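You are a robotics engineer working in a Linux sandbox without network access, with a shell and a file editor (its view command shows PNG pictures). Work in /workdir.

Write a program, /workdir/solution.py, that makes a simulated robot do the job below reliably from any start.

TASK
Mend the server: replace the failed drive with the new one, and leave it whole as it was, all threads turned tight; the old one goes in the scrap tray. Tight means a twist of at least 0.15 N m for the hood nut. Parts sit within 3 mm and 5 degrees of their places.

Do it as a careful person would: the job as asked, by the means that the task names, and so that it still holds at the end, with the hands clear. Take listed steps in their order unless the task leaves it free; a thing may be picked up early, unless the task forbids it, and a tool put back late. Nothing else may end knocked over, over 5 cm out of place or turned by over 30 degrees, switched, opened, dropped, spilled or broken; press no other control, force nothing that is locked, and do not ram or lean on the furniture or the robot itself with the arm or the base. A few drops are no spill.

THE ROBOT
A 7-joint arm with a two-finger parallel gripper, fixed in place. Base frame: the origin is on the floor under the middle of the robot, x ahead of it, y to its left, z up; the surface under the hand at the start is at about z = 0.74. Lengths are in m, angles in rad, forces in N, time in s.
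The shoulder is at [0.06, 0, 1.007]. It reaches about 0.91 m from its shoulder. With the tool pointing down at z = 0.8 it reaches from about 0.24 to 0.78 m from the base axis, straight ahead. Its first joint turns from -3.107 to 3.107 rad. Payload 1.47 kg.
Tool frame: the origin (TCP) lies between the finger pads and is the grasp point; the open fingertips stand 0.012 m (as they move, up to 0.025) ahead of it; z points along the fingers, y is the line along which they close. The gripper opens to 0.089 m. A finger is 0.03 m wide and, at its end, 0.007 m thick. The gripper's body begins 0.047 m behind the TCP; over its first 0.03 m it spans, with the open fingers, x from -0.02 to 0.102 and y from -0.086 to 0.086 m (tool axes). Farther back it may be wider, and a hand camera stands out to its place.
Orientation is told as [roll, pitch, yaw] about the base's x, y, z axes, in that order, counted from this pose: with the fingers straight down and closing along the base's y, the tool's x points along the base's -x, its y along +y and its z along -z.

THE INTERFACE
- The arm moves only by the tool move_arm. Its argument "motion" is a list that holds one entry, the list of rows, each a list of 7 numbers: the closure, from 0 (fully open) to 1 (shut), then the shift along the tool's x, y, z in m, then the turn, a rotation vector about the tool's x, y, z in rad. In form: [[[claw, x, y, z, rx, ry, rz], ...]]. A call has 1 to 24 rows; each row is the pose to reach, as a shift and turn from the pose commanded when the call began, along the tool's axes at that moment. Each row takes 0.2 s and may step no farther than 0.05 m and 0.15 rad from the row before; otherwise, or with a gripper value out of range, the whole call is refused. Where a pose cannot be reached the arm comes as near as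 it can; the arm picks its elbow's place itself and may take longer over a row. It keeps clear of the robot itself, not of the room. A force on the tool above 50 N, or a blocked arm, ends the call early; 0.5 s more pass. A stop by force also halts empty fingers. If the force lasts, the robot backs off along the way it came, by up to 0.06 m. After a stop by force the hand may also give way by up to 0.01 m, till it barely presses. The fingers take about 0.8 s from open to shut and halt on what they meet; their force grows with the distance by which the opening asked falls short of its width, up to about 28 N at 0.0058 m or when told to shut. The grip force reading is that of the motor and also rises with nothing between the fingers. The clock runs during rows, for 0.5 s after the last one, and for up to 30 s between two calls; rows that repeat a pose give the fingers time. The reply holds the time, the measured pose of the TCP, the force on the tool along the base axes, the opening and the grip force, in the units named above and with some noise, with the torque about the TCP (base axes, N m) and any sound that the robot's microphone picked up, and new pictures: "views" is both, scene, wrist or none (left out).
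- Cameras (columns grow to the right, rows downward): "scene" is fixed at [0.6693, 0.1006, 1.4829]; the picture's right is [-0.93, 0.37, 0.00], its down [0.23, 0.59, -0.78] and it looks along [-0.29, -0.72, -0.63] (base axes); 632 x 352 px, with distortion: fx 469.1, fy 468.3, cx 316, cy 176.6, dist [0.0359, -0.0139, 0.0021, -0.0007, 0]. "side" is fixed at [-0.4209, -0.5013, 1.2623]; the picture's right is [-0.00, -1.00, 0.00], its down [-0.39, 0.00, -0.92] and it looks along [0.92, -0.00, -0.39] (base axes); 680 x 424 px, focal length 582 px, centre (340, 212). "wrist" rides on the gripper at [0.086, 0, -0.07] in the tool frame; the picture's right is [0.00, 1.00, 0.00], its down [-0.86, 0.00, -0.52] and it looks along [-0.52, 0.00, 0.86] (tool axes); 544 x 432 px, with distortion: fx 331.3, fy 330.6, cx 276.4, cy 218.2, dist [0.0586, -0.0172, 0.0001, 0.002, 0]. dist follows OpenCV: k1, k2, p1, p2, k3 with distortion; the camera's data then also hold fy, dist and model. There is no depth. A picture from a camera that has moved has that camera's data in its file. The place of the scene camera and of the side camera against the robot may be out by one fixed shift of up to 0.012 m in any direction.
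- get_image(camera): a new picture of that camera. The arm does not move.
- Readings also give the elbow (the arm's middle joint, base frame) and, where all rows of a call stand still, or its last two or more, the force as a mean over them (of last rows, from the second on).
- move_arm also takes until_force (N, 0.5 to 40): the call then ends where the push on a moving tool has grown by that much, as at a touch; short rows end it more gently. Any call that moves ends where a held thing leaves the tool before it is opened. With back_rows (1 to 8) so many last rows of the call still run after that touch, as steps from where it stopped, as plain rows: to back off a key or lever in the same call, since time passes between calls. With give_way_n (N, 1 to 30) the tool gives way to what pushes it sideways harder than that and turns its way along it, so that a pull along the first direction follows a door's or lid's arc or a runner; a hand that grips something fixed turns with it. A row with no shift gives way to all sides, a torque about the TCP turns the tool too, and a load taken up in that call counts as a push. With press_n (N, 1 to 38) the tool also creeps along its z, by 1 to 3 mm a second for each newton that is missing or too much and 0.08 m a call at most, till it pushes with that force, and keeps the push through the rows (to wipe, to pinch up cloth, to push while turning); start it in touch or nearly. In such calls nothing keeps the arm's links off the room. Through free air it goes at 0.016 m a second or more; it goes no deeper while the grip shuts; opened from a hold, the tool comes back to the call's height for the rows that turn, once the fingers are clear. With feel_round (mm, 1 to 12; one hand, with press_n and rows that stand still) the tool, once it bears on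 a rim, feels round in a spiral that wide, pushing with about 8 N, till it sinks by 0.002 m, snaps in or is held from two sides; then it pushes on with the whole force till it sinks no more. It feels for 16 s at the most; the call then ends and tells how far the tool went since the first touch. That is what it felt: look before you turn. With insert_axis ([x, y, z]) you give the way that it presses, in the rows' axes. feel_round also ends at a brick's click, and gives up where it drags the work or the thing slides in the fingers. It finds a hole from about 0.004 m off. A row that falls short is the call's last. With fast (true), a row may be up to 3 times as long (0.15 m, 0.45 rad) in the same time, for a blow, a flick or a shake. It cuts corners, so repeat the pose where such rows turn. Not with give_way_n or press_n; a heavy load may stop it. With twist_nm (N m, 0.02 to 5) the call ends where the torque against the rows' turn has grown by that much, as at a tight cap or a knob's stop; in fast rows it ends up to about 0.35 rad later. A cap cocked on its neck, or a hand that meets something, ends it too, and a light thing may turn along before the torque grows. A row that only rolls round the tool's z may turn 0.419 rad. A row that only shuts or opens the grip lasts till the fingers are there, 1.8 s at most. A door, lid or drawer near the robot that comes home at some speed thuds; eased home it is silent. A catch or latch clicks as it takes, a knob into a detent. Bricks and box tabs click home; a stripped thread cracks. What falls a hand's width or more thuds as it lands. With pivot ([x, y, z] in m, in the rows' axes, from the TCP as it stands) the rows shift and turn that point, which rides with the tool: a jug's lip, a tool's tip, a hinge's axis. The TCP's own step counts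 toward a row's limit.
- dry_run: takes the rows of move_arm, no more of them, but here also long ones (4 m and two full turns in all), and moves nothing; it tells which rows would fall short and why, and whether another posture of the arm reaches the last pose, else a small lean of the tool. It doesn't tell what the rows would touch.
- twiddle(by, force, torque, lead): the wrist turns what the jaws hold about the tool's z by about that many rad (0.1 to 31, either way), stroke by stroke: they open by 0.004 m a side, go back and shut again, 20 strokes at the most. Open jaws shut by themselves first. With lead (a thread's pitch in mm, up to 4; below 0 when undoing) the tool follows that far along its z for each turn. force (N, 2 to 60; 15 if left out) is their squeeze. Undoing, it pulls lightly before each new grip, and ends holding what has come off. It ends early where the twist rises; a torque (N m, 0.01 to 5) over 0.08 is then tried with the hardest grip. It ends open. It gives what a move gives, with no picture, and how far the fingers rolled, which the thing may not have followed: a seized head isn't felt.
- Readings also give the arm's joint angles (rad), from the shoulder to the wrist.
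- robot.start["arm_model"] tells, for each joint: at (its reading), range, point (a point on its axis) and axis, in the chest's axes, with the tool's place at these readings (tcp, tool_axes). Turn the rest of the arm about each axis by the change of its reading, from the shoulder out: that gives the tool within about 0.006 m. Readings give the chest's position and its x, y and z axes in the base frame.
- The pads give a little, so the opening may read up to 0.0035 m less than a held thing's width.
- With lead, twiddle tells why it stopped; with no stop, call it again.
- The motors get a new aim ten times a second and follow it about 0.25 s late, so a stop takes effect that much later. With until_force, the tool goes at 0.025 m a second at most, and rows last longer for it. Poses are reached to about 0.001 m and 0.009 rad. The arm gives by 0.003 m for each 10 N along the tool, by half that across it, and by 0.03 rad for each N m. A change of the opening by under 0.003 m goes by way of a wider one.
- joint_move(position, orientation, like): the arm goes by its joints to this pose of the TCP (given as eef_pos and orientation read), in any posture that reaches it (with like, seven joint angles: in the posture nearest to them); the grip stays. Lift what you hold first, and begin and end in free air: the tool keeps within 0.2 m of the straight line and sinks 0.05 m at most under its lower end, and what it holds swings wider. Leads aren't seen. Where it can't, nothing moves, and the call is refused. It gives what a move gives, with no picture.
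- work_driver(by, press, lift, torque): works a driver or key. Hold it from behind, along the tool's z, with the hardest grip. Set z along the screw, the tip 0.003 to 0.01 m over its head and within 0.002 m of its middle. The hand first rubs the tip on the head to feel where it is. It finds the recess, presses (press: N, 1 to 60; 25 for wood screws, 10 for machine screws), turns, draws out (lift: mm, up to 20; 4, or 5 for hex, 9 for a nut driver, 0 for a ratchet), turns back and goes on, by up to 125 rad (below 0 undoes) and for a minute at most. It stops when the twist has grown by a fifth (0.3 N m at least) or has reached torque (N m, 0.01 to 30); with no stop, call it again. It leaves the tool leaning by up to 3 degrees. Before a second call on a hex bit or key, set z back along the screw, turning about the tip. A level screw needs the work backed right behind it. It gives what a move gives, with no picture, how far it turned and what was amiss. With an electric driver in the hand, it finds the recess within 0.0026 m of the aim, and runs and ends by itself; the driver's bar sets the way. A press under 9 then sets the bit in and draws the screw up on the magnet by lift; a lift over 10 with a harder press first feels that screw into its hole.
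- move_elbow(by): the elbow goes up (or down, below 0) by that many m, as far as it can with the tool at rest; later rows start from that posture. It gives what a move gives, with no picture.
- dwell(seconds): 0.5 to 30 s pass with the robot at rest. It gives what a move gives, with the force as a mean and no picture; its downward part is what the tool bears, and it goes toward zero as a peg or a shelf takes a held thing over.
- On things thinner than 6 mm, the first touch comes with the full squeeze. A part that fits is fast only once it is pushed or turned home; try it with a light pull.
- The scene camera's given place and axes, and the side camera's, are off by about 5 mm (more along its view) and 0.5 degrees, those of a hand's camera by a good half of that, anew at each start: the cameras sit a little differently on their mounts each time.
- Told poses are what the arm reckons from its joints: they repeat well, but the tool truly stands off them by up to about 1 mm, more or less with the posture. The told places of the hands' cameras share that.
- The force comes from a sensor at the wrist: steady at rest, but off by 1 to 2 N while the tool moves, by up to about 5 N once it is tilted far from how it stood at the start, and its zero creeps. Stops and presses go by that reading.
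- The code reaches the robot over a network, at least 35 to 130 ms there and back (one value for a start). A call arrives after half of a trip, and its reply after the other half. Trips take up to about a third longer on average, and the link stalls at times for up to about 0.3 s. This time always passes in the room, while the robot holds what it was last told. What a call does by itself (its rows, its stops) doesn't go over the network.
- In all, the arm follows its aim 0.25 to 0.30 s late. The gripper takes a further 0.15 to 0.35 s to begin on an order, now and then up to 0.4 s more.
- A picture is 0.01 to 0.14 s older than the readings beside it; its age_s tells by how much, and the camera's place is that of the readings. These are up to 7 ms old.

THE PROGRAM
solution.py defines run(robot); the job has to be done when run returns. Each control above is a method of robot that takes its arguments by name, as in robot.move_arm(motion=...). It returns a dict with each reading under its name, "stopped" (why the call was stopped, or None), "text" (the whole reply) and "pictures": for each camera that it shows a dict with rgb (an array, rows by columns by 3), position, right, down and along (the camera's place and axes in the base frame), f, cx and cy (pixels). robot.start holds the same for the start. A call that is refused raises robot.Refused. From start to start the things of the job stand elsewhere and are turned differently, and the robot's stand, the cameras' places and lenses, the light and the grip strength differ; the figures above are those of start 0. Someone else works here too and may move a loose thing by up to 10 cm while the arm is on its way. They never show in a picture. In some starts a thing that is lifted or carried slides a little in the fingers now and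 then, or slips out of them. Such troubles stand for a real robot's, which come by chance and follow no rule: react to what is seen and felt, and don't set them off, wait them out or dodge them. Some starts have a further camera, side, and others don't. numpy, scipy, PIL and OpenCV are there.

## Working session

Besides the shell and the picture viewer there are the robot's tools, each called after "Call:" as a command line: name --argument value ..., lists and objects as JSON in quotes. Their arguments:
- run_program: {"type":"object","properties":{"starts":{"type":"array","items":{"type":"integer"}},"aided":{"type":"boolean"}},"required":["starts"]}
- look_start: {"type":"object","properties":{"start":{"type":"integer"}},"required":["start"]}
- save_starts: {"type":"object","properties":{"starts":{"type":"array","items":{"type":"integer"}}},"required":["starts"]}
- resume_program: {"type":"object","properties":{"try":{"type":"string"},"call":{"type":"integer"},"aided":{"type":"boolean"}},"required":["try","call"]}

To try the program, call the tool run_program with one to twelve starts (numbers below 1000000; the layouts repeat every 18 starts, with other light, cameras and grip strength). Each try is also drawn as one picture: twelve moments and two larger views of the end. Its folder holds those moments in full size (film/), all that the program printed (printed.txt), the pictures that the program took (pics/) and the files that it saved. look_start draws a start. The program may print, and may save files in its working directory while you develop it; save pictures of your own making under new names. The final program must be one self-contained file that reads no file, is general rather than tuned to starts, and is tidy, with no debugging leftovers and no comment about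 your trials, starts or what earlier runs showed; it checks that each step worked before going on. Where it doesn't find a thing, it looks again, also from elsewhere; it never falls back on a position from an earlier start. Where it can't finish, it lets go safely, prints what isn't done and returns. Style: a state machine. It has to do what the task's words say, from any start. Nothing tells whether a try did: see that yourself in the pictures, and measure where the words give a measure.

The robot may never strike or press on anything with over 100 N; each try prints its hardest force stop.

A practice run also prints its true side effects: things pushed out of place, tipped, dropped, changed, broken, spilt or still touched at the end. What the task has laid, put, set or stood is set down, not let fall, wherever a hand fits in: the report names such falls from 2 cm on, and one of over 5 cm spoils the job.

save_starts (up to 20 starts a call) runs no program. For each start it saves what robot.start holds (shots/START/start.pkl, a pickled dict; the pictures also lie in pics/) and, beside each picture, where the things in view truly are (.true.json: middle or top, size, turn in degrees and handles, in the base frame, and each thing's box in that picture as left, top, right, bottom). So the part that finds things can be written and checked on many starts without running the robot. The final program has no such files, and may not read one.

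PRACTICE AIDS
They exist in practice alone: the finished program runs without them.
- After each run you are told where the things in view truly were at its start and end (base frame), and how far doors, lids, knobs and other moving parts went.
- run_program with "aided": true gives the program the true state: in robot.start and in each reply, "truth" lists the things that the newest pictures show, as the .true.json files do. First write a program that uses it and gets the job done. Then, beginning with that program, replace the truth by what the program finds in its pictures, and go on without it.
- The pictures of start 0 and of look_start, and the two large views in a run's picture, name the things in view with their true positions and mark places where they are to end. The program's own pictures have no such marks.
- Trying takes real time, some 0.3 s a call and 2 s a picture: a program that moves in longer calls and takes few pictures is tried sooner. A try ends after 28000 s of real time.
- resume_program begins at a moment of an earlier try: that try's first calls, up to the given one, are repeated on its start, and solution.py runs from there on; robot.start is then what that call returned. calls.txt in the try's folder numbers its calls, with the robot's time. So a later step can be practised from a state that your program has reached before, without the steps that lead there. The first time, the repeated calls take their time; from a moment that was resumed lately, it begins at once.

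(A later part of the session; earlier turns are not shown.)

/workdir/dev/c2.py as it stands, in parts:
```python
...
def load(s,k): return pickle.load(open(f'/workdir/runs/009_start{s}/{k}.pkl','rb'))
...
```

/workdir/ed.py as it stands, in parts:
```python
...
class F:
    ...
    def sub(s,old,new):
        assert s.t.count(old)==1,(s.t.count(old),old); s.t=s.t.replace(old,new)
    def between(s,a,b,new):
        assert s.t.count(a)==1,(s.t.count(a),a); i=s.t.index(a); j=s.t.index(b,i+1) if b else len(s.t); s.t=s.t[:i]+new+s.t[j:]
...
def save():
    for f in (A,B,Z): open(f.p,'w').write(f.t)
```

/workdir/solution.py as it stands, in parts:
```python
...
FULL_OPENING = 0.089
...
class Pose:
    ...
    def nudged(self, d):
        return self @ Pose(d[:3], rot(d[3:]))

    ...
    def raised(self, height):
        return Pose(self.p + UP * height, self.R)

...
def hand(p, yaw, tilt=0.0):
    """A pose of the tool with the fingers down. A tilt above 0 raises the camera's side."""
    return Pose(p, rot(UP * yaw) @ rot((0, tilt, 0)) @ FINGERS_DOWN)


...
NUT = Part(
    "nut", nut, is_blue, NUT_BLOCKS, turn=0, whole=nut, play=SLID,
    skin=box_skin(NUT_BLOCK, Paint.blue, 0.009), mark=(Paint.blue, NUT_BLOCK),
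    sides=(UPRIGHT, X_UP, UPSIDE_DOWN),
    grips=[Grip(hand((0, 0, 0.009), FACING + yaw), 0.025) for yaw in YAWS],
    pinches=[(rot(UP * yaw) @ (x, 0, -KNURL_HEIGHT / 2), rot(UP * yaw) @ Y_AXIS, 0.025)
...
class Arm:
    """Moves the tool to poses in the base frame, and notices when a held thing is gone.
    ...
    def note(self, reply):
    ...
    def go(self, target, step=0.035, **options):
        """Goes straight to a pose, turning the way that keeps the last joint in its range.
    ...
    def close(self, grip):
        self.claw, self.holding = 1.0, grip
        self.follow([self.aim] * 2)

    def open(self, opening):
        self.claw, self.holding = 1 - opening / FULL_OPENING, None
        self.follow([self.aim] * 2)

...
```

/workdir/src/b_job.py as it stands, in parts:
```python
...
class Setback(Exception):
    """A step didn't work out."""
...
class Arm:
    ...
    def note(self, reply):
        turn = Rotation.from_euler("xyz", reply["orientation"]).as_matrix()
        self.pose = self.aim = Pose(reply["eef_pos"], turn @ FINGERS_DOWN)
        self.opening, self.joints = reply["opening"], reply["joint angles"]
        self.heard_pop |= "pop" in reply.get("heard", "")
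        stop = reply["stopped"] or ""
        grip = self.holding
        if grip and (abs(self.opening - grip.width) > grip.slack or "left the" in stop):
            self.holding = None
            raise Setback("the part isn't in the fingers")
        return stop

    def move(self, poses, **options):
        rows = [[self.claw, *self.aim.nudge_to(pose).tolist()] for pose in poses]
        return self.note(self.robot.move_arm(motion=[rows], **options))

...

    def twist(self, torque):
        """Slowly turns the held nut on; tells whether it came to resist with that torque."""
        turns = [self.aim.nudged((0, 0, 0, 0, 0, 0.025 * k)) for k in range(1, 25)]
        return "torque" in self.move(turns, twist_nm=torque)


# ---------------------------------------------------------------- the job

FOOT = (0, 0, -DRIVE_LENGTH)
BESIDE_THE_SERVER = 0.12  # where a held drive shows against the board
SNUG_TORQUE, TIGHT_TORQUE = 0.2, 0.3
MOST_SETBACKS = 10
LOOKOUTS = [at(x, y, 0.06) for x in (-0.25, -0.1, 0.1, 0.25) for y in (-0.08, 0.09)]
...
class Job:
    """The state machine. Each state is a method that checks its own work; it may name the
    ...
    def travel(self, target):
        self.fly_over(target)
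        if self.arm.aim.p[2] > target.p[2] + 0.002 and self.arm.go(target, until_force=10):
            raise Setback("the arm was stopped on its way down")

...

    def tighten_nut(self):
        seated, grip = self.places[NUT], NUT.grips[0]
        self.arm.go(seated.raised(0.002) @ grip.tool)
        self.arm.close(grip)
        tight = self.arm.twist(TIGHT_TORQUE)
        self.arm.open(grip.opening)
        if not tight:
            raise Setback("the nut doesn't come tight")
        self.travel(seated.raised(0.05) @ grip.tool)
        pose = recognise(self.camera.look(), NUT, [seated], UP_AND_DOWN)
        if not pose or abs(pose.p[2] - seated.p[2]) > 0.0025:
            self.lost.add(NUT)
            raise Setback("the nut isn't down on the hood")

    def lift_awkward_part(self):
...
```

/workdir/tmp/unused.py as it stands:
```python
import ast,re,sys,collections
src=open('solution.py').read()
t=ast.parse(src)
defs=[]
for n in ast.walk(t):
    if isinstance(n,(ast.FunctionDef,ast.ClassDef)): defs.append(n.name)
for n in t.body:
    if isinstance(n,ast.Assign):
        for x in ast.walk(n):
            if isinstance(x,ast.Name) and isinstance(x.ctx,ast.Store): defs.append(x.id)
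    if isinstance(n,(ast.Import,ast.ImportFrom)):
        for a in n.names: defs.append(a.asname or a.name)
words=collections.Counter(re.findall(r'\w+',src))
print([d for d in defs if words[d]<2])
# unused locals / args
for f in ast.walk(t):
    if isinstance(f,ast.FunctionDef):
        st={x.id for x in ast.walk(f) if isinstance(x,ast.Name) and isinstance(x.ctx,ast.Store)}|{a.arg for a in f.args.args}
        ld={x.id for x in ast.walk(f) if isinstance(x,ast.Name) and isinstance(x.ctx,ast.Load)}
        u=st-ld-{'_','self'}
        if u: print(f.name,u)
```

```bash
cd /workdir; cat > tmp/exp_probe.py <<'E'

def run(robot):
    import pickle
    arm=Arm(robot); arm.claw=1-arm.opening/FULL_OPENING
    def nut():
        r=robot.get_image(camera='wrist')
        return [t for t in r['truth'] if t['name']=='hood nut'][0]
    t=nut(); c=np.array(t['centre']); yaw=arm.pose.yaw; D=[]
    for cyc,(dz,dy) in enumerate(((0.002,0),(0.002,0.13),(0,0.26),(0,0.39),(0.002,0.52))):
        tool=hand(c+(0,0,0.018+dz),yaw+dy)
        if cyc==0: arm.go(tool.raised(0.03))
        arm.go(tool,0.005); arm.close(NUT.grips[0])
        y0=nut()['yaw']; arm.go(arm.aim.nudged((0,0,0,0,0,-math.radians(-128-y0)))); y=nut()['yaw']; row=[]
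        for k in range(20):
            r=robot.move_arm(motion=[[[1,0,0,0,0,0,0.025*j] for j in (1,2)]])
            y=nut()['yaw'] if k%2 else None
            D.append((cyc,k,r['moment'],r['orientation'],r['opening'],y,r['force'])); row.append('%d%s'%(round(100*r['moment'][2]),'@%d'%y if y else '')+r.get('heard',''))
        print(y0,' '.join(row))
        arm.note(r); arm.open(0.04)
    arm.go(arm.aim.raised(0.08)); pickle.dump(D,open('D.pkl','wb'))
E
cat tmp/final_v8.py tmp/exp_probe.py > solution.py
```

```text
(no output)
```

Call:
resume_program --try "047_start405" --call 203 --aided true

```text
start 405: the program ran to its end; ended at 852 s after 183 calls; force stops 0; side effects: none; picture: runs/050_start405/film.png
truly, at the start (base frame, m): server hood middle [0.477, -0.477, 0.879], turned -135.0 degrees; drive middle [0.385, -0.625, 0.81], turned -135.0 degrees; hood nut middle [0.434, -0.519, 0.899], turned -135.0 degrees; scrap tray top [0.222, -0.632, 0.752], turned -45.0 degrees
truly, at the end (base frame, m): server hood middle [0.477, -0.477, 0.879], turned -136.0 degrees; hood nut middle [0.434, -0.518, 0.899], turned -171.0 degrees; failed drive middle [0.223, -0.634, 0.76], turned 141.0 degrees; scrap tray top [0.222, -0.632, 0.752], turned -45.0 degrees; server middle [0.476, -0.477, 0.825], turned -136.0 degrees; brown work board middle [0.462, -0.463, 0.761], turned -135.0 degrees; scrap tray middle [0.222, -0.632, 0.762], turned -45.0 degrees; leaflet middle [0.758, -0.659, 0.873], turned -137.0 degrees
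-147.0 14 13@-134 20 17@-140 18 26@-145 34 33@-151 27 32@-156 34 26@-158 21 26@-159 22 20@-159 21 15@-159 8 23@-159
-159.0 21 19@-147 25 29@-151 29 43@-155 37 41@-159 30 25@-160 24 22@-160 23 15@-161 16 4@-161 25 35@-161 45 30@-162
-162.0 15 16@-138 20 16@-143 27 26@-148 32 19@-153 17 34@-158 42 49@-162 51 39@-165 34 29@-166 28 20@-166 18 16@-166
-166.0 23 21@-166 18 9@-166 19 28@-166 37 40@-167 32 32@-168 28 23@-168 18 16@-168 14 22@-168 25 39@-169 46 32@-169
-169.0 39 39@-169 35 26@-170 27 23@-170 20 16@-170 15 19@-170 29 32@-170 34 29@-171 29 29@-171 16 20@-171 19 14@-171
```

```bash
cd /workdir; cat > tmp/e2.py <<'E'
from ed import *
B.between('''    def twist(self, torque):''','''

# ---------------------------------------------------------------- the job''','''    def twist(self):
        """Turns the held nut on by a short stroke; gives the torque at its end."""
        self.move([self.aim.nudged((0, 0, 0, 0, 0, turn)) for turn in (0.025, 0.05)])
        return self.torque
''')
B.sub('''        self.opening, self.joints = reply["opening"], reply["joint angles"]
''','''        self.opening, self.joints = reply["opening"], reply["joint angles"]
        self.torque = reply["moment"][2]
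''')
B.sub('''SNUG_TORQUE, TIGHT_TORQUE = 0.2, 0.3
''','''SNUG_TORQUE, TIGHT_TORQUE = 0.2, 0.25
FIRM_STROKES = 6
''')
B.between('''    def tighten_nut(self):''','''        self.travel(seated.raised(0.05) @ grip.tool)''','''    def tighten_nut(self):
        """Torque readings scatter, so the nut has to resist firmly in several strokes."""
        seated, grip = self.places[NUT], NUT.grips[0]
        self.arm.go(seated.raised(0.002) @ grip.tool)
        zero, firm = self.arm.torque, 0
        self.arm.close(grip)
        for _ in range(24):
            firm += self.arm.twist() - zero > TIGHT_TORQUE
            if firm == FIRM_STROKES:
                break
        self.arm.open(grip.opening)
        if firm < FIRM_STROKES:
            raise Setback("the nut doesn't come tight")
''')
save()
E
PYTHONPATH=. python tmp/e2.py; sed -n 60,80p src/z_debug.py | cut -c1-260; cat > tmp/exp_tw.py <<'E'

_tw0=Arm.twist; _TW=[]
def _tw(self):
    m=_tw0(self); _TW.append(round(100*m)); return m
Arm.twist=_tw
_wd0=Job.withdraw
def _wd(self): print('twist',_TW); _wd0(self)
Job.withdraw=_wd
E
./build.sh tmp/exp_tw.py
```

```text
    _log('   FOUND', part.name, 'NONE %.2f' % max([0] + [f[1] for f in _FITS]) if P is None else '%.2f tilt %d yaw %d' % ([f[1] for f in _FITS if f[0] is P][0], _tilt(P), math.degrees(wrap(P.yaw - S.yaw))), np.round(S.inverse()(c) * 1000).astype(int).tolist(),
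         *[('err', np.round((c - t['centre']) * 1000).astype(int).tolist(), 'true tilt', t.get('tilt', 0)) for t in T])
    _SNAP.append(dict(call=_JOB[0].robot.n, part=part.name, mark=mark, obstacles=[(p.p, p.R, b) for p, b in a[1]], shade=_JOB[0].board_shade)); _pk.dump(_SNAP, open('snap.pkl', 'wb'))
    return P
_SNAP = []
_plan0 = Job.plan_move
def _plan(self, part, pose, places):
    import time; t0 = time.time(); m = _plan0(self, part, pose, places); S = self.server
    def tl(P): T = S.inverse() @ P @ m[0].tool; return 'yaw %d tilt %d' % (math.degrees(T.yaw), math.degrees(math.asin(-T.R[2, 0])))
    _log('   PLAN', len(places), m and ('w', m[0].width, 'pick', tl(pose), 'place', tl(m[1]), np.round(S.inverse()(m[1].p) * 1000).tolist(), _tilt(m[1]), 'goal' if self.roomiest(part, m[1], part.grips) else 'mid'), '%.0fs' % (time.time() - t0))
    return m
Job.plan_move = _plan
_cal0 = Camera.calibrate
def _cal(self, *a):
    r = _cal0(self, *a); _log('   mount', _vec(self.told.inverse() @ self.mount), 'server', _vec(r[0]), 'miss %.2f' % r[1]); return r
Camera.calibrate = _cal
def run(robot):
    job = Job(_Rec(robot)); _JOB.append(job)
    try: job.run()
    except Exception: _log(_tb.format_exc()); print(_tb.format_exc()[-1200:])
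    finally: _pk.dump(_REC, open('rec.pkl', 'wb'))
1824 solution.py
```

Call:
run_program --starts '[400,401,405,408,409,412,413,414]' --aided true

```text
start 400: the program ran to its end; ended at 687 s after 217 calls; force stops 0; side effects: none; picture: runs/051_start400/film.png
truly, at the start (base frame, m): server hood middle [0.406, -0.406, 0.879], turned -135.0 degrees; drive middle [0.314, -0.554, 0.81], turned -135.0 degrees; hood nut middle [0.363, -0.448, 0.899], turned -135.0 degrees; scrap tray top [0.151, -0.561, 0.752], turned -45.0 degrees; scrap tray middle [0.151, -0.561, 0.762], turned -45.0 degrees; server middle [0.406, -0.406, 0.825], turned -135.0 degrees
truly, at the end (base frame, m): server hood middle [0.406, -0.406, 0.879], turned -135.0 degrees; drive middle [0.407, -0.405, 0.822], turned -135.0 degrees; hood nut middle [0.363, -0.448, 0.899], turned -173.0 degrees; failed drive middle [0.152, -0.562, 0.76], turned 152.0 degrees; scrap tray top [0.151, -0.561, 0.752], turned -45.0 degrees; server middle [0.406, -0.406, 0.825], turned -135.0 degrees; brown work board middle [0.392, -0.392, 0.761], turned -135.0 degrees; leaflet middle [0.543, -0.684, 0.873], turned -129.0 degrees; scrap tray middle [0.151, -0.561, 0.762], turned -45.0 degrees
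twist [13, 21, 17, 27, 26, 24, 38, 44, 41, 32]
Job done.

start 401: the program ran to its end; ended at 746 s after 236 calls; force stops 0; side effects: none; picture: runs/051_start401/film.png
truly, at the start (base frame, m): server hood middle [0.441, -0.512, 0.879], turned -135.0 degrees; drive middle [0.349, -0.66, 0.81], turned -135.0 degrees; hood nut middle [0.399, -0.554, 0.899], turned -135.0 degrees; scrap tray top [0.187, -0.668, 0.752], turned -45.0 degrees; scrap tray middle [0.187, -0.668, 0.762], turned -45.0 degrees
truly, at the end (base frame, m): server hood middle [0.442, -0.512, 0.879], turned -135.0 degrees; drive middle [0.443, -0.511, 0.822], turned -135.0 degrees; hood nut middle [0.399, -0.554, 0.899], turned -174.0 degrees; failed drive middle [0.188, -0.669, 0.76], turned 138.0 degrees; scrap tray top [0.187, -0.668, 0.752], turned -45.0 degrees; server middle [0.441, -0.512, 0.825], turned -135.0 degrees; brown work board middle [0.427, -0.498, 0.761], turned -135.0 degrees; scrap tray middle [0.187, -0.668, 0.762], turned -45.0 degrees; leaflet middle [0.709, -0.684, 0.873], turned -125.0 degrees
Trying to fetch the hood: the part isn't in the fingers
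twist [15, 14, 25, 26, 24, 39, 34, 31, 31, 43]
Job done.

start 405: the program ran to its end; ended at 726 s after 218 calls; force stops 0; side effects: none; picture: runs/051_start405/film.png
truly, at the start (base frame, m): server hood middle [0.477, -0.477, 0.879], turned -135.0 degrees; drive middle [0.385, -0.625, 0.81], turned -135.0 degrees; hood nut middle [0.434, -0.519, 0.899], turned -135.0 degrees; scrap tray top [0.222, -0.632, 0.752], turned -45.0 degrees
truly, at the end (base frame, m): server hood middle [0.476, -0.476, 0.879], turned -135.0 degrees; drive middle [0.478, -0.475, 0.822], turned -135.0 degrees; hood nut middle [0.434, -0.519, 0.899], turned -178.0 degrees; failed drive middle [0.223, -0.633, 0.76], turned 151.0 degrees; scrap tray top [0.222, -0.632, 0.752], turned -45.0 degrees; server middle [0.476, -0.477, 0.825], turned -135.0 degrees; brown work board middle [0.462, -0.463, 0.761], turned -135.0 degrees; scrap tray middle [0.222, -0.632, 0.762], turned -45.0 degrees; leaflet middle [0.758, -0.659, 0.873], turned -137.0 degrees
Trying to put the hood aside: the part isn't in the fingers
twist [28, 15, 18, 12, 13, 18, 28, 28, 28, 39, 41]
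Job done.

start 408: the program ran to its end; ended at 750 s after 240 calls; force stops 0; side effects: none; picture: runs/051_start408/film.png
truly, at the start (base frame, m): server hood middle [0.406, -0.477, 0.879], turned -135.0 degrees; drive middle [0.314, -0.625, 0.81], turned -135.0 degrees; hood nut middle [0.363, -0.519, 0.899], turned -135.0 degrees; scrap tray top [0.151, -0.632, 0.752], turned -45.0 degrees; server middle [0.406, -0.477, 0.825], turned -135.0 degrees; scrap tray middle [0.151, -0.632, 0.762], turned -45.0 degrees; brown work board middle [0.392, -0.462, 0.761], turned -135.0 degrees
truly, at the end (base frame, m): server hood middle [0.406, -0.477, 0.879], turned -135.0 degrees; drive middle [0.407, -0.475, 0.822], turned -135.0 degrees; hood nut middle [0.363, -0.519, 0.899], turned -171.0 degrees; failed drive middle [0.155, -0.634, 0.76], turned 149.0 degrees; scrap tray top [0.151, -0.631, 0.752], turned -45.0 degrees; server middle [0.406, -0.476, 0.825], turned -135.0 degrees; brown work board middle [0.392, -0.462, 0.761], turned -135.0 degrees; scrap tray middle [0.151, -0.631, 0.762], turned -45.0 degrees; leaflet middle [0.654, -0.631, 0.873], turned -132.0 degrees
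Trying to fetch the hood: the part isn't in the fingers
twist [18, 28, 27, 26, 37, 42, 43, 39, 48, 35]
Job done.

start 409: the program ran to its end; ended at 692 s after 214 calls; force stops 0; side effects: none; picture: runs/051_start409/film.png
truly, at the start (base frame, m): server hood middle [0.477, -0.406, 0.879], turned -135.0 degrees; drive middle [0.385, -0.554, 0.81], turned -135.0 degrees; hood nut middle [0.434, -0.448, 0.899], turned -135.0 degrees; scrap tray top [0.222, -0.561, 0.752], turned -45.0 degrees; server middle [0.477, -0.406, 0.825], turned -135.0 degrees; brown work board middle [0.462, -0.392, 0.761], turned -135.0 degrees
truly, at the end (base frame, m): server hood middle [0.477, -0.406, 0.879], turned -135.0 degrees; drive middle [0.478, -0.405, 0.822], turned -135.0 degrees; hood nut middle [0.434, -0.448, 0.899], turned -172.0 degrees; failed drive middle [0.222, -0.562, 0.76], turned 153.0 degrees; scrap tray top [0.222, -0.561, 0.752], turned -45.0 degrees; server middle [0.476, -0.406, 0.825], turned -135.0 degrees; brown work board middle [0.462, -0.392, 0.761], turned -135.0 degrees; scrap tray middle [0.222, -0.561, 0.762], turned -45.0 degrees; leaflet middle [0.754, -0.571, 0.873], turned -131.0 degrees
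twist [14, 7, 23, 28, 22, 33, 40, 39, 37, 26]
Job done.

start 412: the program ran to its end; ended at 690 s after 220 calls; force stops 0; side effects: none; picture: runs/051_start412/film.png
truly, at the start (base frame, m): server hood middle [0.406, -0.335, 0.879], turned -135.0 degrees; drive middle [0.314, -0.484, 0.81], turned -135.0 degrees; hood nut middle [0.363, -0.378, 0.899], turned -135.0 degrees; scrap tray top [0.151, -0.491, 0.752], turned -45.0 degrees; server middle [0.406, -0.335, 0.825], turned -135.0 degrees
truly, at the end (base frame, m): server hood middle [0.406, -0.335, 0.879], turned -135.0 degrees; drive middle [0.407, -0.334, 0.822], turned -135.0 degrees; hood nut middle [0.363, -0.377, 0.899], turned -157.0 degrees; failed drive middle [0.152, -0.491, 0.76], turned 156.0 degrees; scrap tray top [0.151, -0.491, 0.752], turned -45.0 degrees; server middle [0.406, -0.335, 0.825], turned -135.0 degrees; brown work board middle [0.392, -0.321, 0.761], turned -135.0 degrees; scrap tray middle [0.151, -0.491, 0.762], turned -45.0 degrees; leaflet middle [0.617, -0.563, 0.873], turned -145.0 degrees
twist [19, 31, 33, 27, 21, 30, 27, 13, 15, 16, 10, 17, 28]
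Job done.

start 413: the program ran to its end; ended at 688 s after 222 calls; force stops 0; side effects: none; picture: runs/051_start413/film.png
truly, at the start (base frame, m): server hood middle [0.335, -0.406, 0.879], turned -135.0 degrees; drive middle [0.243, -0.554, 0.81], turned -135.0 degrees; hood nut middle [0.293, -0.448, 0.899], turned -135.0 degrees; scrap tray top [0.08, -0.561, 0.752], turned -45.0 degrees; server middle [0.335, -0.406, 0.825], turned -135.0 degrees; brown work board middle [0.321, -0.392, 0.761], turned -135.0 degrees
truly, at the end (base frame, m): server hood middle [0.335, -0.406, 0.879], turned -135.0 degrees; drive middle [0.336, -0.405, 0.822], turned -135.0 degrees; hood nut middle [0.293, -0.448, 0.899], turned -152.0 degrees; failed drive middle [0.082, -0.562, 0.76], turned 155.0 degrees; scrap tray top [0.081, -0.562, 0.752], turned -45.0 degrees; server middle [0.335, -0.406, 0.825], turned -135.0 degrees; brown work board middle [0.321, -0.392, 0.761], turned -135.0 degrees; scrap tray middle [0.081, -0.562, 0.762], turned -45.0 degrees; leaflet middle [0.602, -0.602, 0.873], turned -140.0 degrees
Trying to put the nut aside: the part isn't in the fingers
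twist [26, 29, 22, 26, 25, 19, 13, 8, 16, 18, 37, 34]
Job done.

start 414: the program ran to its end; ended at 678 s after 214 calls; force stops 0; side effects: none; picture: runs/051_start414/film.png
truly, at the start (base frame, m): server hood middle [0.406, -0.477, 0.879], turned -135.0 degrees; drive middle [0.314, -0.625, 0.81], turned -135.0 degrees; hood nut middle [0.363, -0.519, 0.899], turned -135.0 degrees; scrap tray top [0.257, -0.699, 0.752], turned 144.0 degrees; server middle [0.406, -0.477, 0.825], turned -135.0 degrees; scrap tray middle [0.257, -0.699, 0.762], turned 144.0 degrees; brown work board middle [0.392, -0.462, 0.761], turned -135.0 degrees
truly, at the end (base frame, m): server hood middle [0.406, -0.477, 0.879], turned -135.0 degrees; drive middle [0.407, -0.475, 0.822], turned -135.0 degrees; hood nut middle [0.363, -0.519, 0.899], turned -174.0 degrees; failed drive middle [0.257, -0.701, 0.76], turned 140.0 degrees; scrap tray top [0.257, -0.699, 0.752], turned 144.0 degrees; server middle [0.406, -0.477, 0.825], turned -135.0 degrees; brown work board middle [0.392, -0.462, 0.761], turned -135.0 degrees; scrap tray middle [0.257, -0.699, 0.762], turned 144.0 degrees; leaflet middle [0.692, -0.631, 0.873], turned -142.0 degrees
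twist [20, 14, 28, 16, 25, 34, 35, 36, 39, 48]
Job done.
```

```bash
cd /workdir; tail -1 runs/051_start405/calls.txt; tail -1 runs/051_start408/calls.txt; cat > tmp/t4.py <<'E'
import pickle,glob,numpy as np
for f in sorted(glob.glob('runs/051*/rec.pkl')):
    R=pickle.load(open(f,'rb')); out=[]
    for i,(n,kw,r) in enumerate(R[-40:]):
        if n=='twiddle': out.append('tw %.1f %s'%(r.get('fingers rolled',0),(r['stopped'] or '')[-20:]))
        for t in r.get('truth',[]):
            if t['name']=='hood nut' and (not out or out[-1]!=t['yaw']): out.append(t['yaw'])
    st=[r for n,kw,r in R if n=='move_arm' and len(kw['motion'][0])==2 and abs(kw['motion'][0][1][6]-0.05)<1e-3 and kw['motion'][0][1][0]==1]
    print(f[5:17],out,'gf',np.mean([r['gripper_force'] for r in st]).round(1),'open',[round(r['opening']*1e4) for r in st],'F',np.abs([r['force'] for r in st]).max(0),{r.get('heard','') for r in st})
E
python tmp/t4.py
```

```text
218 726.0 s move_arm
240 749.5 s move_arm
051_start400 [165.0, -135.0, -136.0, 'tw 19.2 ', -155.0, 'tw 15.7 ', 25.0, 'tw 2.3 the torque asked for', -153.0, -155.0, -157.0, -160.0, -162.0, -164.0, -166.0, -167.0, -169.0, -172.0, -173.0] gf 26.9 open [248, 248, 244, 244, 244, 244, 248, 248, 248, 248] F [0.9 2.4 0.3] {''}
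051_start401 [165.0, -135.0, 'tw 19.0 ', -145.0, 'tw 15.7 ', 34.0, 'tw 3.2 the torque asked for', -151.0, -154.0, -157.0, -159.0, -161.0, -164.0, -166.0, -168.0, -170.0, -172.0, -174.0] gf 27.9 open [249, 249, 244, 244, 244, 244, 249, 249, 249, 249] F [0.8 1.4 0.6] {''}
051_start405 [164.0, 155.0, -145.0, -146.0, 'tw 18.9 ', -148.0, 'tw 15.7 ', 31.0, 'tw 3.2 the torque asked for', -168.0, -169.0, -170.0, -171.0, -174.0, -176.0, -178.0] gf 28.0 open [252, 252, 252, 252, 248, 248, 245, 245, 245, 248, 248] F [0.6 0.8 1.1] {''}
051_start408 [165.0, -135.0, -134.0, -135.0, 'tw 18.9 ', -136.0, 'tw 15.9 ', 35.0, 'tw 3.2 the torque asked for', -151.0, -153.0, -156.0, -159.0, -161.0, -163.0, -165.0, -167.0, -169.0, -171.0] gf 28.0 open [245, 245, 245, 245, 245, 248, 248, 248, 248, 253] F [0.7 0.9 1. ] {''}
051_start409 [165.0, -135.0, -136.0, -135.0, 'tw 19.0 ', -146.0, 'tw 15.7 ', 34.0, 'tw 3.2 the torque asked for', -160.0, -161.0, -163.0, -165.0, -167.0, -169.0, -171.0, -172.0] gf 27.9 open [252, 249, 249, 244, 244, 249, 249, 249, 249, 252] F [2.7 2.9 0.4] {''}
051_start412 [165.0, 175.0, -125.0, 'tw 18.5 ', -101.0, 'tw 15.7 ', 78.0, 'tw 3.6 the torque asked for', -145.0, -147.0, -150.0, -153.0, -155.0, -156.0, -157.0] gf 27.8 open [249, 249, 249, 252, 252, 252, 252, 252, 252, 252, 249, 249, 243] F [1.1 0.7 1.9] {''}
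051_start413 [118.0, -121.0, 'tw 18.9 ', -120.0, 'tw 15.7 ', 60.0, 'tw 2.8 the torque asked for', -142.0, -144.0, -147.0, -148.0, -149.0, -150.0, -152.0] gf 28.0 open [253, 253, 253, 253, 253, 253, 253, 253, 248, 245, 245, 248] F [1.9 3.  0.5] {''}
051_start414 [164.0, -137.0, 'tw 19.0 ', -148.0, 'tw 15.7 ', 32.0, 'tw 3.2 the torque asked for', -154.0, -155.0, -157.0, -159.0, -161.0, -164.0, -165.0, -168.0, -170.0, -172.0, -174.0] gf 28.0 open [248, 248, 248, 244, 244, 244, 248, 248, 248, 248] F [0.6 1.3 1.3] {''}
```

```bash
cd /workdir; sed -i 's/^FIRM_STROKES = 6/FIRM_STROKES = 5/' src/b_job.py; ./build.sh final; awk 'length>100' solution.py; python tmp/unused.py; cp solution.py tmp/final_v9.py; cp -r src tmp/src_v9; md5sum solution.py; grep -n -i "truth\|open(.*'\|pickle\|debug" solution.py; diff tmp/final_v8.py solution.py
```

```text
1736 solution.py
['__call__', '__matmul__']
stud_tip {'eye'}
any_colour {'view', 'pose'}
search {'score'}
5d51dbb894583c5a9fd613a084485e1b  solution.py
975a976
>         self.torque = reply["moment"][2]
1068,1071c1069,1072
<     def twist(self, torque):
<         """Slowly turns the held nut on; tells whether it came to resist with that torque."""
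<         turns = [self.aim.nudged((0, 0, 0, 0, 0, 0.025 * k)) for k in range(1, 25)]
<         return "torque" in self.move(turns, twist_nm=torque)
---
>     def twist(self):
>         """Turns the held nut on by a short stroke; gives the torque at its end."""
>         self.move([self.aim.nudged((0, 0, 0, 0, 0, turn)) for turn in (0.025, 0.05)])
>         return self.torque
1078c1079,1080
< SNUG_TORQUE, TIGHT_TORQUE = 0.2, 0.3
---
> SNUG_TORQUE, TIGHT_TORQUE = 0.2, 0.25
> FIRM_STROKES = 5
1696a1699
>         """Torque readings scatter, so the nut has to resist firmly in several strokes."""
1698a1702
>         zero, firm = self.arm.torque, 0
1700c1704,1707
<         tight = self.arm.twist(TIGHT_TORQUE)
---
>         for _ in range(24):
>             firm += self.arm.twist() - zero > TIGHT_TORQUE
>             if firm == FIRM_STROKES:
>                 break
1702c1709
<         if not tight:
---
>         if firm < FIRM_STROKES:
```

Call:
run_program --starts '[500,501,502,503,504,505,506,507,508,509,510,511]' --aided false

```text
start 500: the program ran to its end; ended at 674 s after 216 calls; force stops 0; side effects: none; picture: runs/052_start500/film.png
truly, at the start (base frame, m): server hood middle [0.406, -0.406, 0.879], turned -135.0 degrees; drive middle [0.314, -0.554, 0.81], turned -135.0 degrees; hood nut middle [0.363, -0.448, 0.899], turned -135.0 degrees; scrap tray top [0.151, -0.561, 0.752], turned -45.0 degrees; server middle [0.406, -0.406, 0.825], turned -135.0 degrees; brown work board middle [0.392, -0.392, 0.761], turned -135.0 degrees; scrap tray middle [0.151, -0.561, 0.762], turned -45.0 degrees
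truly, at the end (base frame, m): server hood middle [0.406, -0.406, 0.879], turned -135.0 degrees; drive middle [0.407, -0.405, 0.822], turned -135.0 degrees; hood nut middle [0.363, -0.448, 0.899], turned -171.0 degrees; failed drive middle [0.153, -0.562, 0.76], turned 158.0 degrees; scrap tray top [0.151, -0.561, 0.752], turned -45.0 degrees; server middle [0.406, -0.406, 0.825], turned -135.0 degrees; brown work board middle [0.392, -0.392, 0.761], turned -135.0 degrees; leaflet middle [0.595, -0.641, 0.873], turned -141.0 degrees; scrap tray middle [0.151, -0.561, 0.762], turned -45.0 degrees
Job done.

start 501: the program ran to its end; ended at 691 s after 212 calls; force stops 0; side effects: none; picture: runs/052_start501/film.png
truly, at the start (base frame, m): server hood middle [0.477, -0.406, 0.879], turned -135.0 degrees; drive middle [0.385, -0.554, 0.81], turned -135.0 degrees; hood nut middle [0.434, -0.448, 0.899], turned -135.0 degrees; scrap tray top [0.222, -0.561, 0.752], turned -45.0 degrees; server middle [0.477, -0.406, 0.825], turned -135.0 degrees; brown work board middle [0.462, -0.392, 0.761], turned -135.0 degrees
truly, at the end (base frame, m): server hood middle [0.476, -0.406, 0.879], turned -135.0 degrees; drive middle [0.478, -0.404, 0.822], turned -135.0 degrees; hood nut middle [0.434, -0.448, 0.899], turned -170.0 degrees; failed drive middle [0.222, -0.562, 0.76], turned 142.0 degrees; scrap tray top [0.222, -0.561, 0.752], turned -45.0 degrees; server middle [0.476, -0.406, 0.825], turned -135.0 degrees; brown work board middle [0.462, -0.392, 0.761], turned -135.0 degrees; scrap tray middle [0.222, -0.561, 0.762], turned -45.0 degrees; leaflet middle [0.648, -0.688, 0.873], turned -138.0 degrees
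Job done.

start 502: the program ran to its end; ended at 87 s after 47 calls; force stops 0; side effects: none; picture: runs/052_start502/film.png
truly, at the start (base frame, m): server hood middle [0.406, -0.335, 0.879], turned -135.0 degrees; drive middle [0.314, -0.484, 0.81], turned -135.0 degrees; hood nut middle [0.363, -0.378, 0.899], turned -135.0 degrees; scrap tray top [0.151, -0.491, 0.752], turned -45.0 degrees; server middle [0.406, -0.335, 0.825], turned -135.0 degrees; brown work board middle [0.392, -0.321, 0.761], turned -135.0 degrees
truly, at the end (base frame, m): server hood middle [0.406, -0.335, 0.879], turned -135.0 degrees; drive middle [0.314, -0.484, 0.81], turned -135.0 degrees; hood nut middle [0.363, -0.378, 0.899], turned -135.0 degrees; scrap tray top [0.151, -0.491, 0.752], turned -45.0 degrees; server middle [0.406, -0.335, 0.825], turned -135.0 degrees; leaflet middle [0.617, -0.563, 0.873], turned -145.0 degrees; brown work board middle [0.392, -0.321, 0.761], turned -135.0 degrees
Trying to measure the server: the views of the hood don't agree
Trying to measure the server: the hood isn't where it was seen
Trying to measure the server: the hood isn't where it was seen
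Trying to measure the server: the hood isn't where it was seen
Trying to measure the server: the hood isn't where it was seen
Trying to measure the server: the hood isn't where it was seen
Trying to measure the server: the hood isn't where it was seen
Trying to measure the server: the hood isn't where it was seen
Trying to measure the server: the hood isn't where it was seen
Trying to measure the server: the hood isn't where it was seen
Not done: find the server; measure the server; find the tray and the new drive; unscrew the hood nut; put the nut aside; lift the hood off; put the hood aside; pull the failed drive; lay it in the scrap tray; fetch the new drive; put it in the empty bay; press the drives home; fetch the hood; put the hood back on; fetch the nut; set it on the stud; screw it down; turn it tight

start 503: the program ran to its end; ended at 719 s after 247 calls; force stops 0; side effects: none; picture: runs/052_start503/film.png
truly, at the start (base frame, m): server hood middle [0.335, -0.406, 0.879], turned -135.0 degrees; drive middle [0.243, -0.554, 0.81], turned -135.0 degrees; hood nut middle [0.293, -0.448, 0.899], turned -135.0 degrees; scrap tray top [0.08, -0.561, 0.752], turned -45.0 degrees; scrap tray middle [0.08, -0.561, 0.762], turned -45.0 degrees; server middle [0.335, -0.406, 0.825], turned -135.0 degrees
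truly, at the end (base frame, m): server hood middle [0.335, -0.406, 0.879], turned -135.0 degrees; drive middle [0.336, -0.404, 0.822], turned -135.0 degrees; hood nut middle [0.292, -0.448, 0.899], turned 179.0 degrees; failed drive middle [0.081, -0.562, 0.76], turned 144.0 degrees; scrap tray top [0.081, -0.561, 0.752], turned -45.0 degrees; server middle [0.335, -0.406, 0.825], turned -135.0 degrees; brown work board middle [0.321, -0.392, 0.761], turned -135.0 degrees; scrap tray middle [0.081, -0.561, 0.762], turned -45.0 degrees; leaflet middle [0.602, -0.602, 0.873], turned -140.0 degrees
Trying to press the drives home: a drive has come loose
Job done.

start 504: the program ran to its end; ended at 725 s after 234 calls; force stops 0; side effects: none; picture: runs/052_start504/film.png
truly, at the start (base frame, m): server hood middle [0.406, -0.477, 0.879], turned -135.0 degrees; drive middle [0.314, -0.625, 0.81], turned -135.0 degrees; hood nut middle [0.363, -0.519, 0.899], turned -135.0 degrees; scrap tray top [0.257, -0.699, 0.752], turned 144.0 degrees; server middle [0.406, -0.477, 0.825], turned -135.0 degrees
truly, at the end (base frame, m): server hood middle [0.406, -0.477, 0.879], turned -135.0 degrees; drive middle [0.407, -0.475, 0.822], turned -135.0 degrees; hood nut middle [0.363, -0.519, 0.899], turned -169.0 degrees; failed drive middle [0.258, -0.701, 0.76], turned 144.0 degrees; scrap tray top [0.257, -0.699, 0.752], turned 144.0 degrees; server middle [0.406, -0.477, 0.825], turned -135.0 degrees; brown work board middle [0.392, -0.463, 0.761], turned -135.0 degrees; scrap tray middle [0.257, -0.699, 0.762], turned 144.0 degrees; leaflet middle [0.692, -0.631, 0.873], turned -142.0 degrees
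Trying to fetch the hood: the part isn't in the fingers
Job done.

start 505: the program ran to its end; ended at 698 s after 209 calls; force stops 0; side effects: none; picture: runs/052_start505/film.png
truly, at the start (base frame, m): server hood middle [0.441, -0.512, 0.879], turned -135.0 degrees; drive middle [0.349, -0.661, 0.81], turned -135.0 degrees; hood nut middle [0.399, -0.554, 0.899], turned -135.0 degrees; scrap tray top [0.187, -0.668, 0.752], turned -45.0 degrees; server middle [0.441, -0.512, 0.825], turned -135.0 degrees; brown work board middle [0.427, -0.498, 0.761], turned -135.0 degrees
truly, at the end (base frame, m): server hood middle [0.441, -0.512, 0.879], turned -135.0 degrees; drive middle [0.443, -0.511, 0.822], turned -135.0 degrees; hood nut middle [0.399, -0.554, 0.899], turned -167.0 degrees; failed drive middle [0.187, -0.668, 0.76], turned 142.0 degrees; scrap tray top [0.187, -0.668, 0.752], turned -45.0 degrees; server middle [0.441, -0.512, 0.825], turned -135.0 degrees; brown work board middle [0.427, -0.498, 0.761], turned -135.0 degrees; scrap tray middle [0.187, -0.668, 0.762], turned -45.0 degrees; leaflet middle [0.635, -0.783, 0.873], turned -141.0 degrees
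Job done.

start 506: the program ran to its end; ended at 697 s after 228 calls; force stops 0; side effects: none; picture: runs/052_start506/film.png
truly, at the start (base frame, m): server hood middle [0.3, -0.441, 0.879], turned -135.0 degrees; drive middle [0.208, -0.59, 0.81], turned -135.0 degrees; hood nut middle [0.257, -0.484, 0.899], turned -135.0 degrees; scrap tray top [0.045, -0.597, 0.752], turned -45.0 degrees; server middle [0.3, -0.441, 0.825], turned -135.0 degrees; brown work board middle [0.286, -0.427, 0.761], turned -135.0 degrees; scrap tray middle [0.045, -0.597, 0.762], turned -45.0 degrees
truly, at the end (base frame, m): server hood middle [0.3, -0.441, 0.879], turned -135.0 degrees; drive middle [0.301, -0.44, 0.822], turned -135.0 degrees; hood nut middle [0.257, -0.483, 0.899], turned -173.0 degrees; failed drive middle [0.046, -0.599, 0.76], turned 138.0 degrees; scrap tray top [0.045, -0.597, 0.752], turned -45.0 degrees; server middle [0.3, -0.441, 0.825], turned -135.0 degrees; brown work board middle [0.286, -0.427, 0.761], turned -135.0 degrees; scrap tray middle [0.045, -0.597, 0.762], turned -45.0 degrees; leaflet middle [0.572, -0.561, 0.873], turned -136.0 degrees
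Job done.

start 507: the program ran to its end; ended at 699 s after 209 calls; force stops 0; side effects: none; picture: runs/052_start507/film.png
truly, at the start (base frame, m): server hood middle [0.441, -0.512, 0.879], turned -135.0 degrees; drive middle [0.349, -0.66, 0.81], turned -135.0 degrees; hood nut middle [0.399, -0.554, 0.899], turned -135.0 degrees; scrap tray top [0.187, -0.668, 0.752], turned -45.0 degrees
truly, at the end (base frame, m): server hood middle [0.441, -0.512, 0.879], turned -135.0 degrees; drive middle [0.443, -0.51, 0.822], turned -135.0 degrees; hood nut middle [0.399, -0.554, 0.899], turned -167.0 degrees; failed drive middle [0.187, -0.668, 0.76], turned 151.0 degrees; scrap tray top [0.187, -0.667, 0.752], turned -45.0 degrees; server middle [0.441, -0.512, 0.825], turned -135.0 degrees; brown work board middle [0.427, -0.498, 0.761], turned -135.0 degrees; scrap tray middle [0.187, -0.667, 0.762], turned -45.0 degrees; leaflet middle [0.714, -0.682, 0.873], turned -136.0 degrees
Job done.

start 508: the program ran to its end; ended at 714 s after 237 calls; force stops 0; side effects: none; picture: runs/052_start508/film.png
truly, at the start (base frame, m): server hood middle [0.406, -0.406, 0.879], turned -135.0 degrees; drive middle [0.314, -0.554, 0.81], turned -135.0 degrees; hood nut middle [0.363, -0.448, 0.899], turned -135.0 degrees; scrap tray top [0.151, -0.561, 0.752], turned -45.0 degrees; server middle [0.406, -0.406, 0.825], turned -135.0 degrees; scrap tray middle [0.151, -0.561, 0.762], turned -45.0 degrees; brown work board middle [0.392, -0.392, 0.761], turned -135.0 degrees
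truly, at the end (base frame, m): server hood middle [0.406, -0.406, 0.879], turned -135.0 degrees; drive middle [0.407, -0.405, 0.822], turned -135.0 degrees; hood nut middle [0.363, -0.448, 0.899], turned -172.0 degrees; failed drive middle [0.152, -0.563, 0.76], turned 142.0 degrees; scrap tray top [0.151, -0.561, 0.752], turned -45.0 degrees; server middle [0.406, -0.406, 0.825], turned -135.0 degrees; brown work board middle [0.392, -0.392, 0.761], turned -135.0 degrees; leaflet middle [0.543, -0.684, 0.873], turned -129.0 degrees; scrap tray middle [0.151, -0.561, 0.762], turned -45.0 degrees
Trying to press the drives home: a drive has come loose
Job done.

start 509: the program ran to its end; ended at 731 s after 234 calls; force stops 0; side effects: none; picture: runs/052_start509/film.png
truly, at the start (base frame, m): server hood middle [0.441, -0.512, 0.879], turned -135.0 degrees; drive middle [0.349, -0.661, 0.81], turned -135.0 degrees; hood nut middle [0.399, -0.554, 0.899], turned -135.0 degrees; scrap tray top [0.187, -0.668, 0.752], turned -45.0 degrees; server middle [0.441, -0.512, 0.825], turned -135.0 degrees; brown work board middle [0.427, -0.498, 0.761], turned -135.0 degrees
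truly, at the end (base frame, m): server hood middle [0.441, -0.512, 0.879], turned -135.0 degrees; drive middle [0.442, -0.511, 0.822], turned -135.0 degrees; hood nut middle [0.399, -0.554, 0.899], turned -172.0 degrees; failed drive middle [0.188, -0.669, 0.76], turned 142.0 degrees; scrap tray top [0.187, -0.668, 0.752], turned -45.0 degrees; server middle [0.441, -0.512, 0.825], turned -135.0 degrees; brown work board middle [0.427, -0.498, 0.761], turned -135.0 degrees; scrap tray middle [0.187, -0.668, 0.762], turned -45.0 degrees; leaflet middle [0.709, -0.684, 0.873], turned -125.0 degrees
Trying to fetch the new drive: the part isn't in the fingers
Job done.

start 510: the program ran to its end; ended at 684 s after 212 calls; force stops 0; side effects: none; picture: runs/052_start510/film.png
truly, at the start (base frame, m): server hood middle [0.477, -0.477, 0.879], turned -135.0 degrees; drive middle [0.385, -0.625, 0.81], turned -135.0 degrees; hood nut middle [0.434, -0.519, 0.899], turned -135.0 degrees; scrap tray top [0.222, -0.632, 0.752], turned -45.0 degrees
truly, at the end (base frame, m): server hood middle [0.476, -0.477, 0.879], turned -135.0 degrees; drive middle [0.478, -0.475, 0.822], turned -135.0 degrees; hood nut middle [0.434, -0.519, 0.899], turned 59.0 degrees; failed drive middle [0.224, -0.634, 0.76], turned 151.0 degrees; scrap tray top [0.222, -0.632, 0.752], turned -45.0 degrees; server middle [0.476, -0.477, 0.825], turned -135.0 degrees; brown work board middle [0.462, -0.463, 0.761], turned -135.0 degrees; scrap tray middle [0.222, -0.632, 0.762], turned -45.0 degrees; leaflet middle [0.747, -0.698, 0.873], turned -137.0 degrees
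Trying to put the nut aside: the part isn't in the fingers
Job done.

start 511: the program ran to its end; ended at 685 s after 214 calls; force stops 0; side effects: none; picture: runs/052_start511/film.png
truly, at the start (base frame, m): server hood middle [0.441, -0.371, 0.879], turned -135.0 degrees; drive middle [0.349, -0.519, 0.81], turned -135.0 degrees; hood nut middle [0.399, -0.413, 0.899], turned -135.0 degrees; scrap tray top [0.187, -0.526, 0.752], turned -45.0 degrees; scrap tray middle [0.187, -0.526, 0.762], turned -45.0 degrees; server middle [0.441, -0.371, 0.825], turned -135.0 degrees
truly, at the end (base frame, m): server hood middle [0.441, -0.371, 0.879], turned -135.0 degrees; drive middle [0.442, -0.369, 0.822], turned -135.0 degrees; hood nut middle [0.398, -0.413, 0.899], turned -172.0 degrees; failed drive middle [0.187, -0.527, 0.76], turned 150.0 degrees; scrap tray top [0.187, -0.526, 0.752], turned -45.0 degrees; server middle [0.441, -0.371, 0.825], turned -135.0 degrees; brown work board middle [0.427, -0.356, 0.761], turned -135.0 degrees; scrap tray middle [0.187, -0.526, 0.762], turned -45.0 degrees; leaflet middle [0.744, -0.539, 0.873], turned -139.0 degrees
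Job done.
```

```bash
cd /workdir; head -24 runs/052_start502/calls.txt | tr '\n' ';'; ls runs/052_start502/pics | tr '\n' ' '; python - <<'E'
import glob,cv2,numpy as np
fs=sorted(glob.glob('runs/052_start502/pics/*_wrist.png'))[:9]
ims=[]
for f in fs:
    im=cv2.imread(f); cv2.putText(im,f[-13:-10],(5,25),0,0.8,(0,255,255),2); ims.append(im)
cv2.imwrite('tmp/a.png',np.vstack([np.hstack(ims[i:i+3]) for i in range(0,9,3)]))
E
```

```text
1 6.6 s joint_move;2 6.7 s get_image;3 8.7 s move_arm;4 8.8 s get_image;5 12.6 s move_arm;6 12.7 s get_image;7 16.0 s move_arm;8 16.1 s get_image;9 19.3 s move_arm;10 19.4 s get_image;11 25.2 s joint_move;12 25.3 s get_image;13 27.9 s move_arm;14 28.0 s get_image;15 32.2 s joint_move;16 32.3 s get_image;17 34.9 s move_arm;18 35.0 s get_image;19 39.1 s joint_move;20 39.2 s get_image;21 41.8 s move_arm;22 41.9 s get_image;23 46.2 s joint_move;24 46.3 s get_image;000_scene.json 000_scene.png 000_side.json 000_side.png 000_wrist.json 000_wrist.png 003_wrist.json 003_wrist.png 005_wrist.json 005_wrist.png 008_wrist.json 008_wrist.png 010_wrist.json 010_wrist.png 013_wrist.json 013_wrist.png 016_wrist.json 016_wrist.png 018_wrist.json 018_wrist.png 021_wrist.json 021_wrist.png 023_wrist.json 023_wrist.png 026_wrist.json 026_wrist.png 028_wrist.json 028_wrist.png 031_wrist.json 031_wrist.png 033_wrist.json 033_wrist.png 036_wrist.json 036_wrist.png 038_wrist.json 038_wrist.png 041_wrist.json 041_wrist.png 043_wrist.json 043_wrist.png 046_wrist.json 046_wrist.png 048_wrist.json 048_wrist.png 051_wrist.json 051_wrist.png 053_wrist.json 053_wrist.png 056_wrist.json 056_wrist.png 058_wrist.json 058_wrist.png 
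```

View /workdir/tmp/a.png

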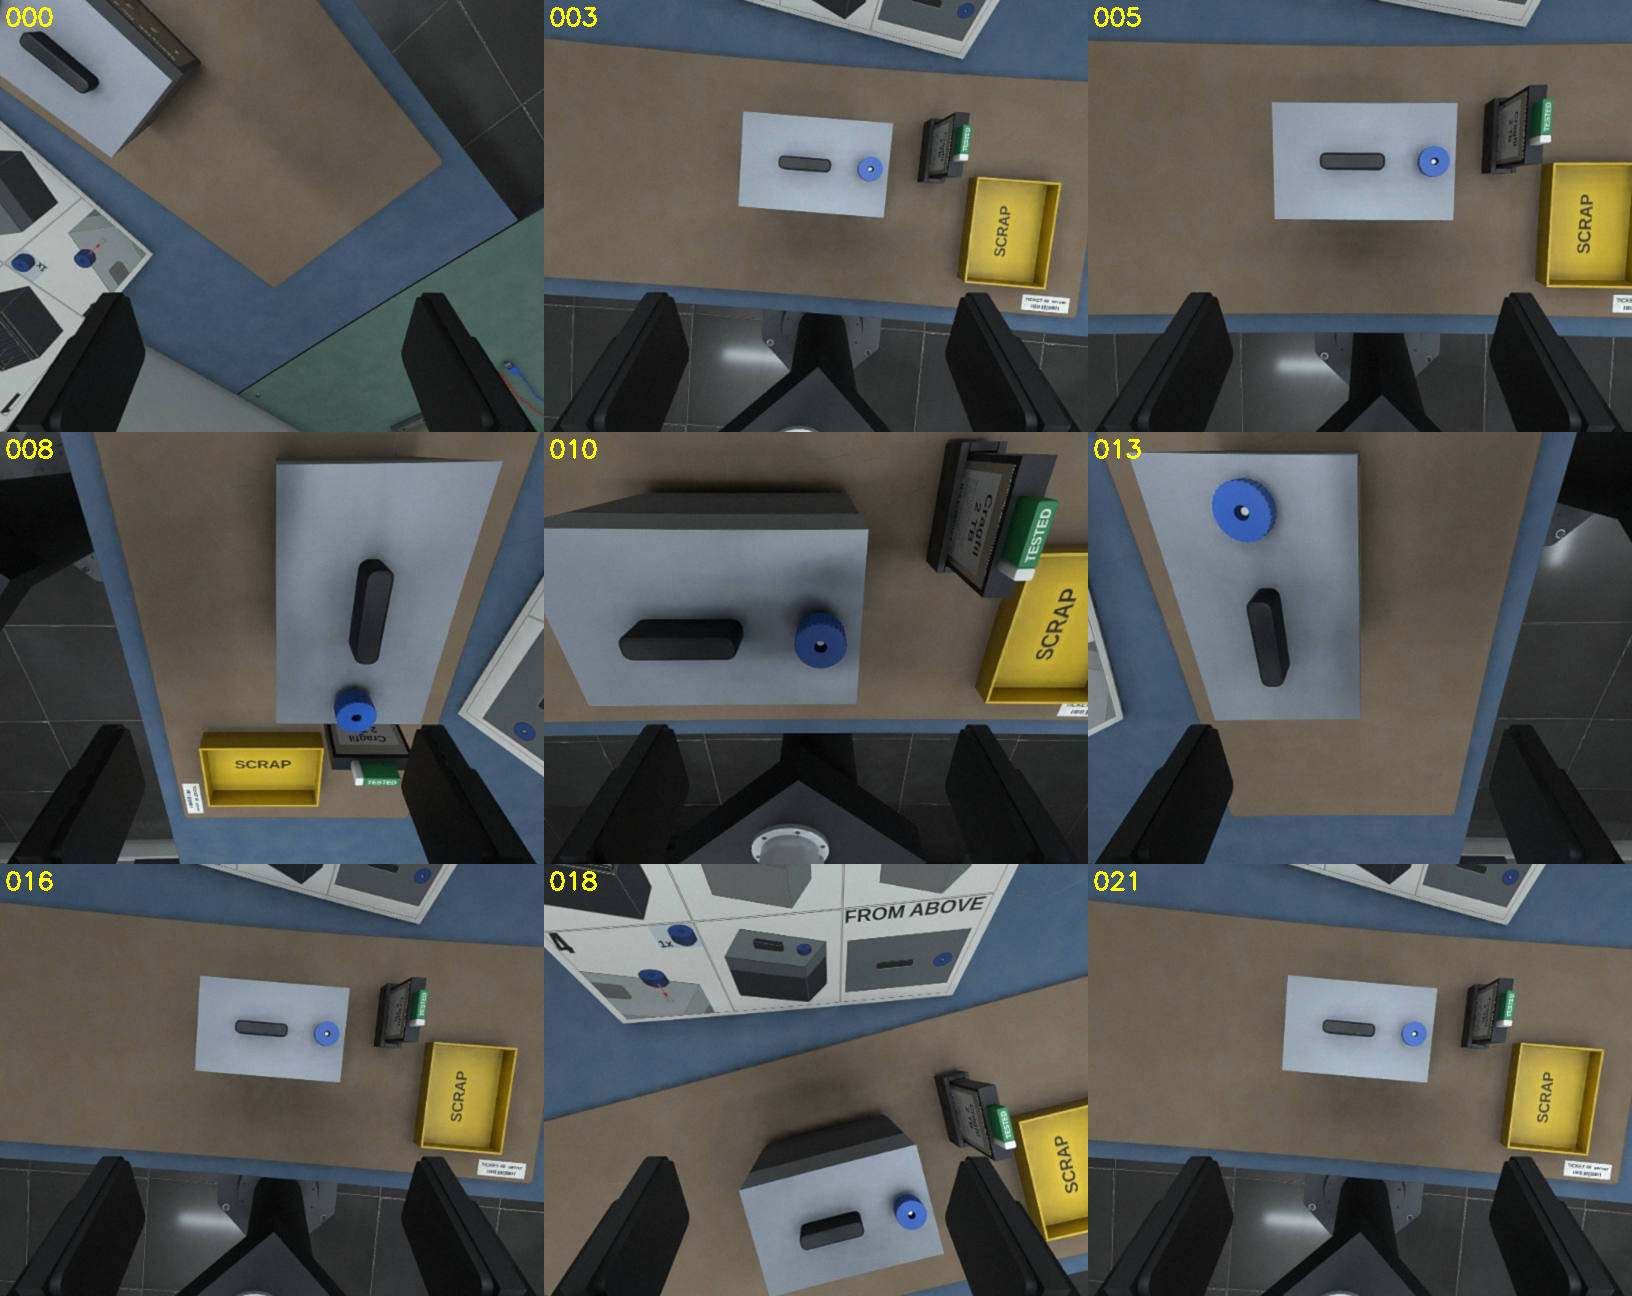

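Call:
save_starts --starts '[502]'

```text
shots/502: start.pkl, pics/000_scene.true.json, pics/000_wrist.true.json, pics/000_side.true.json
```

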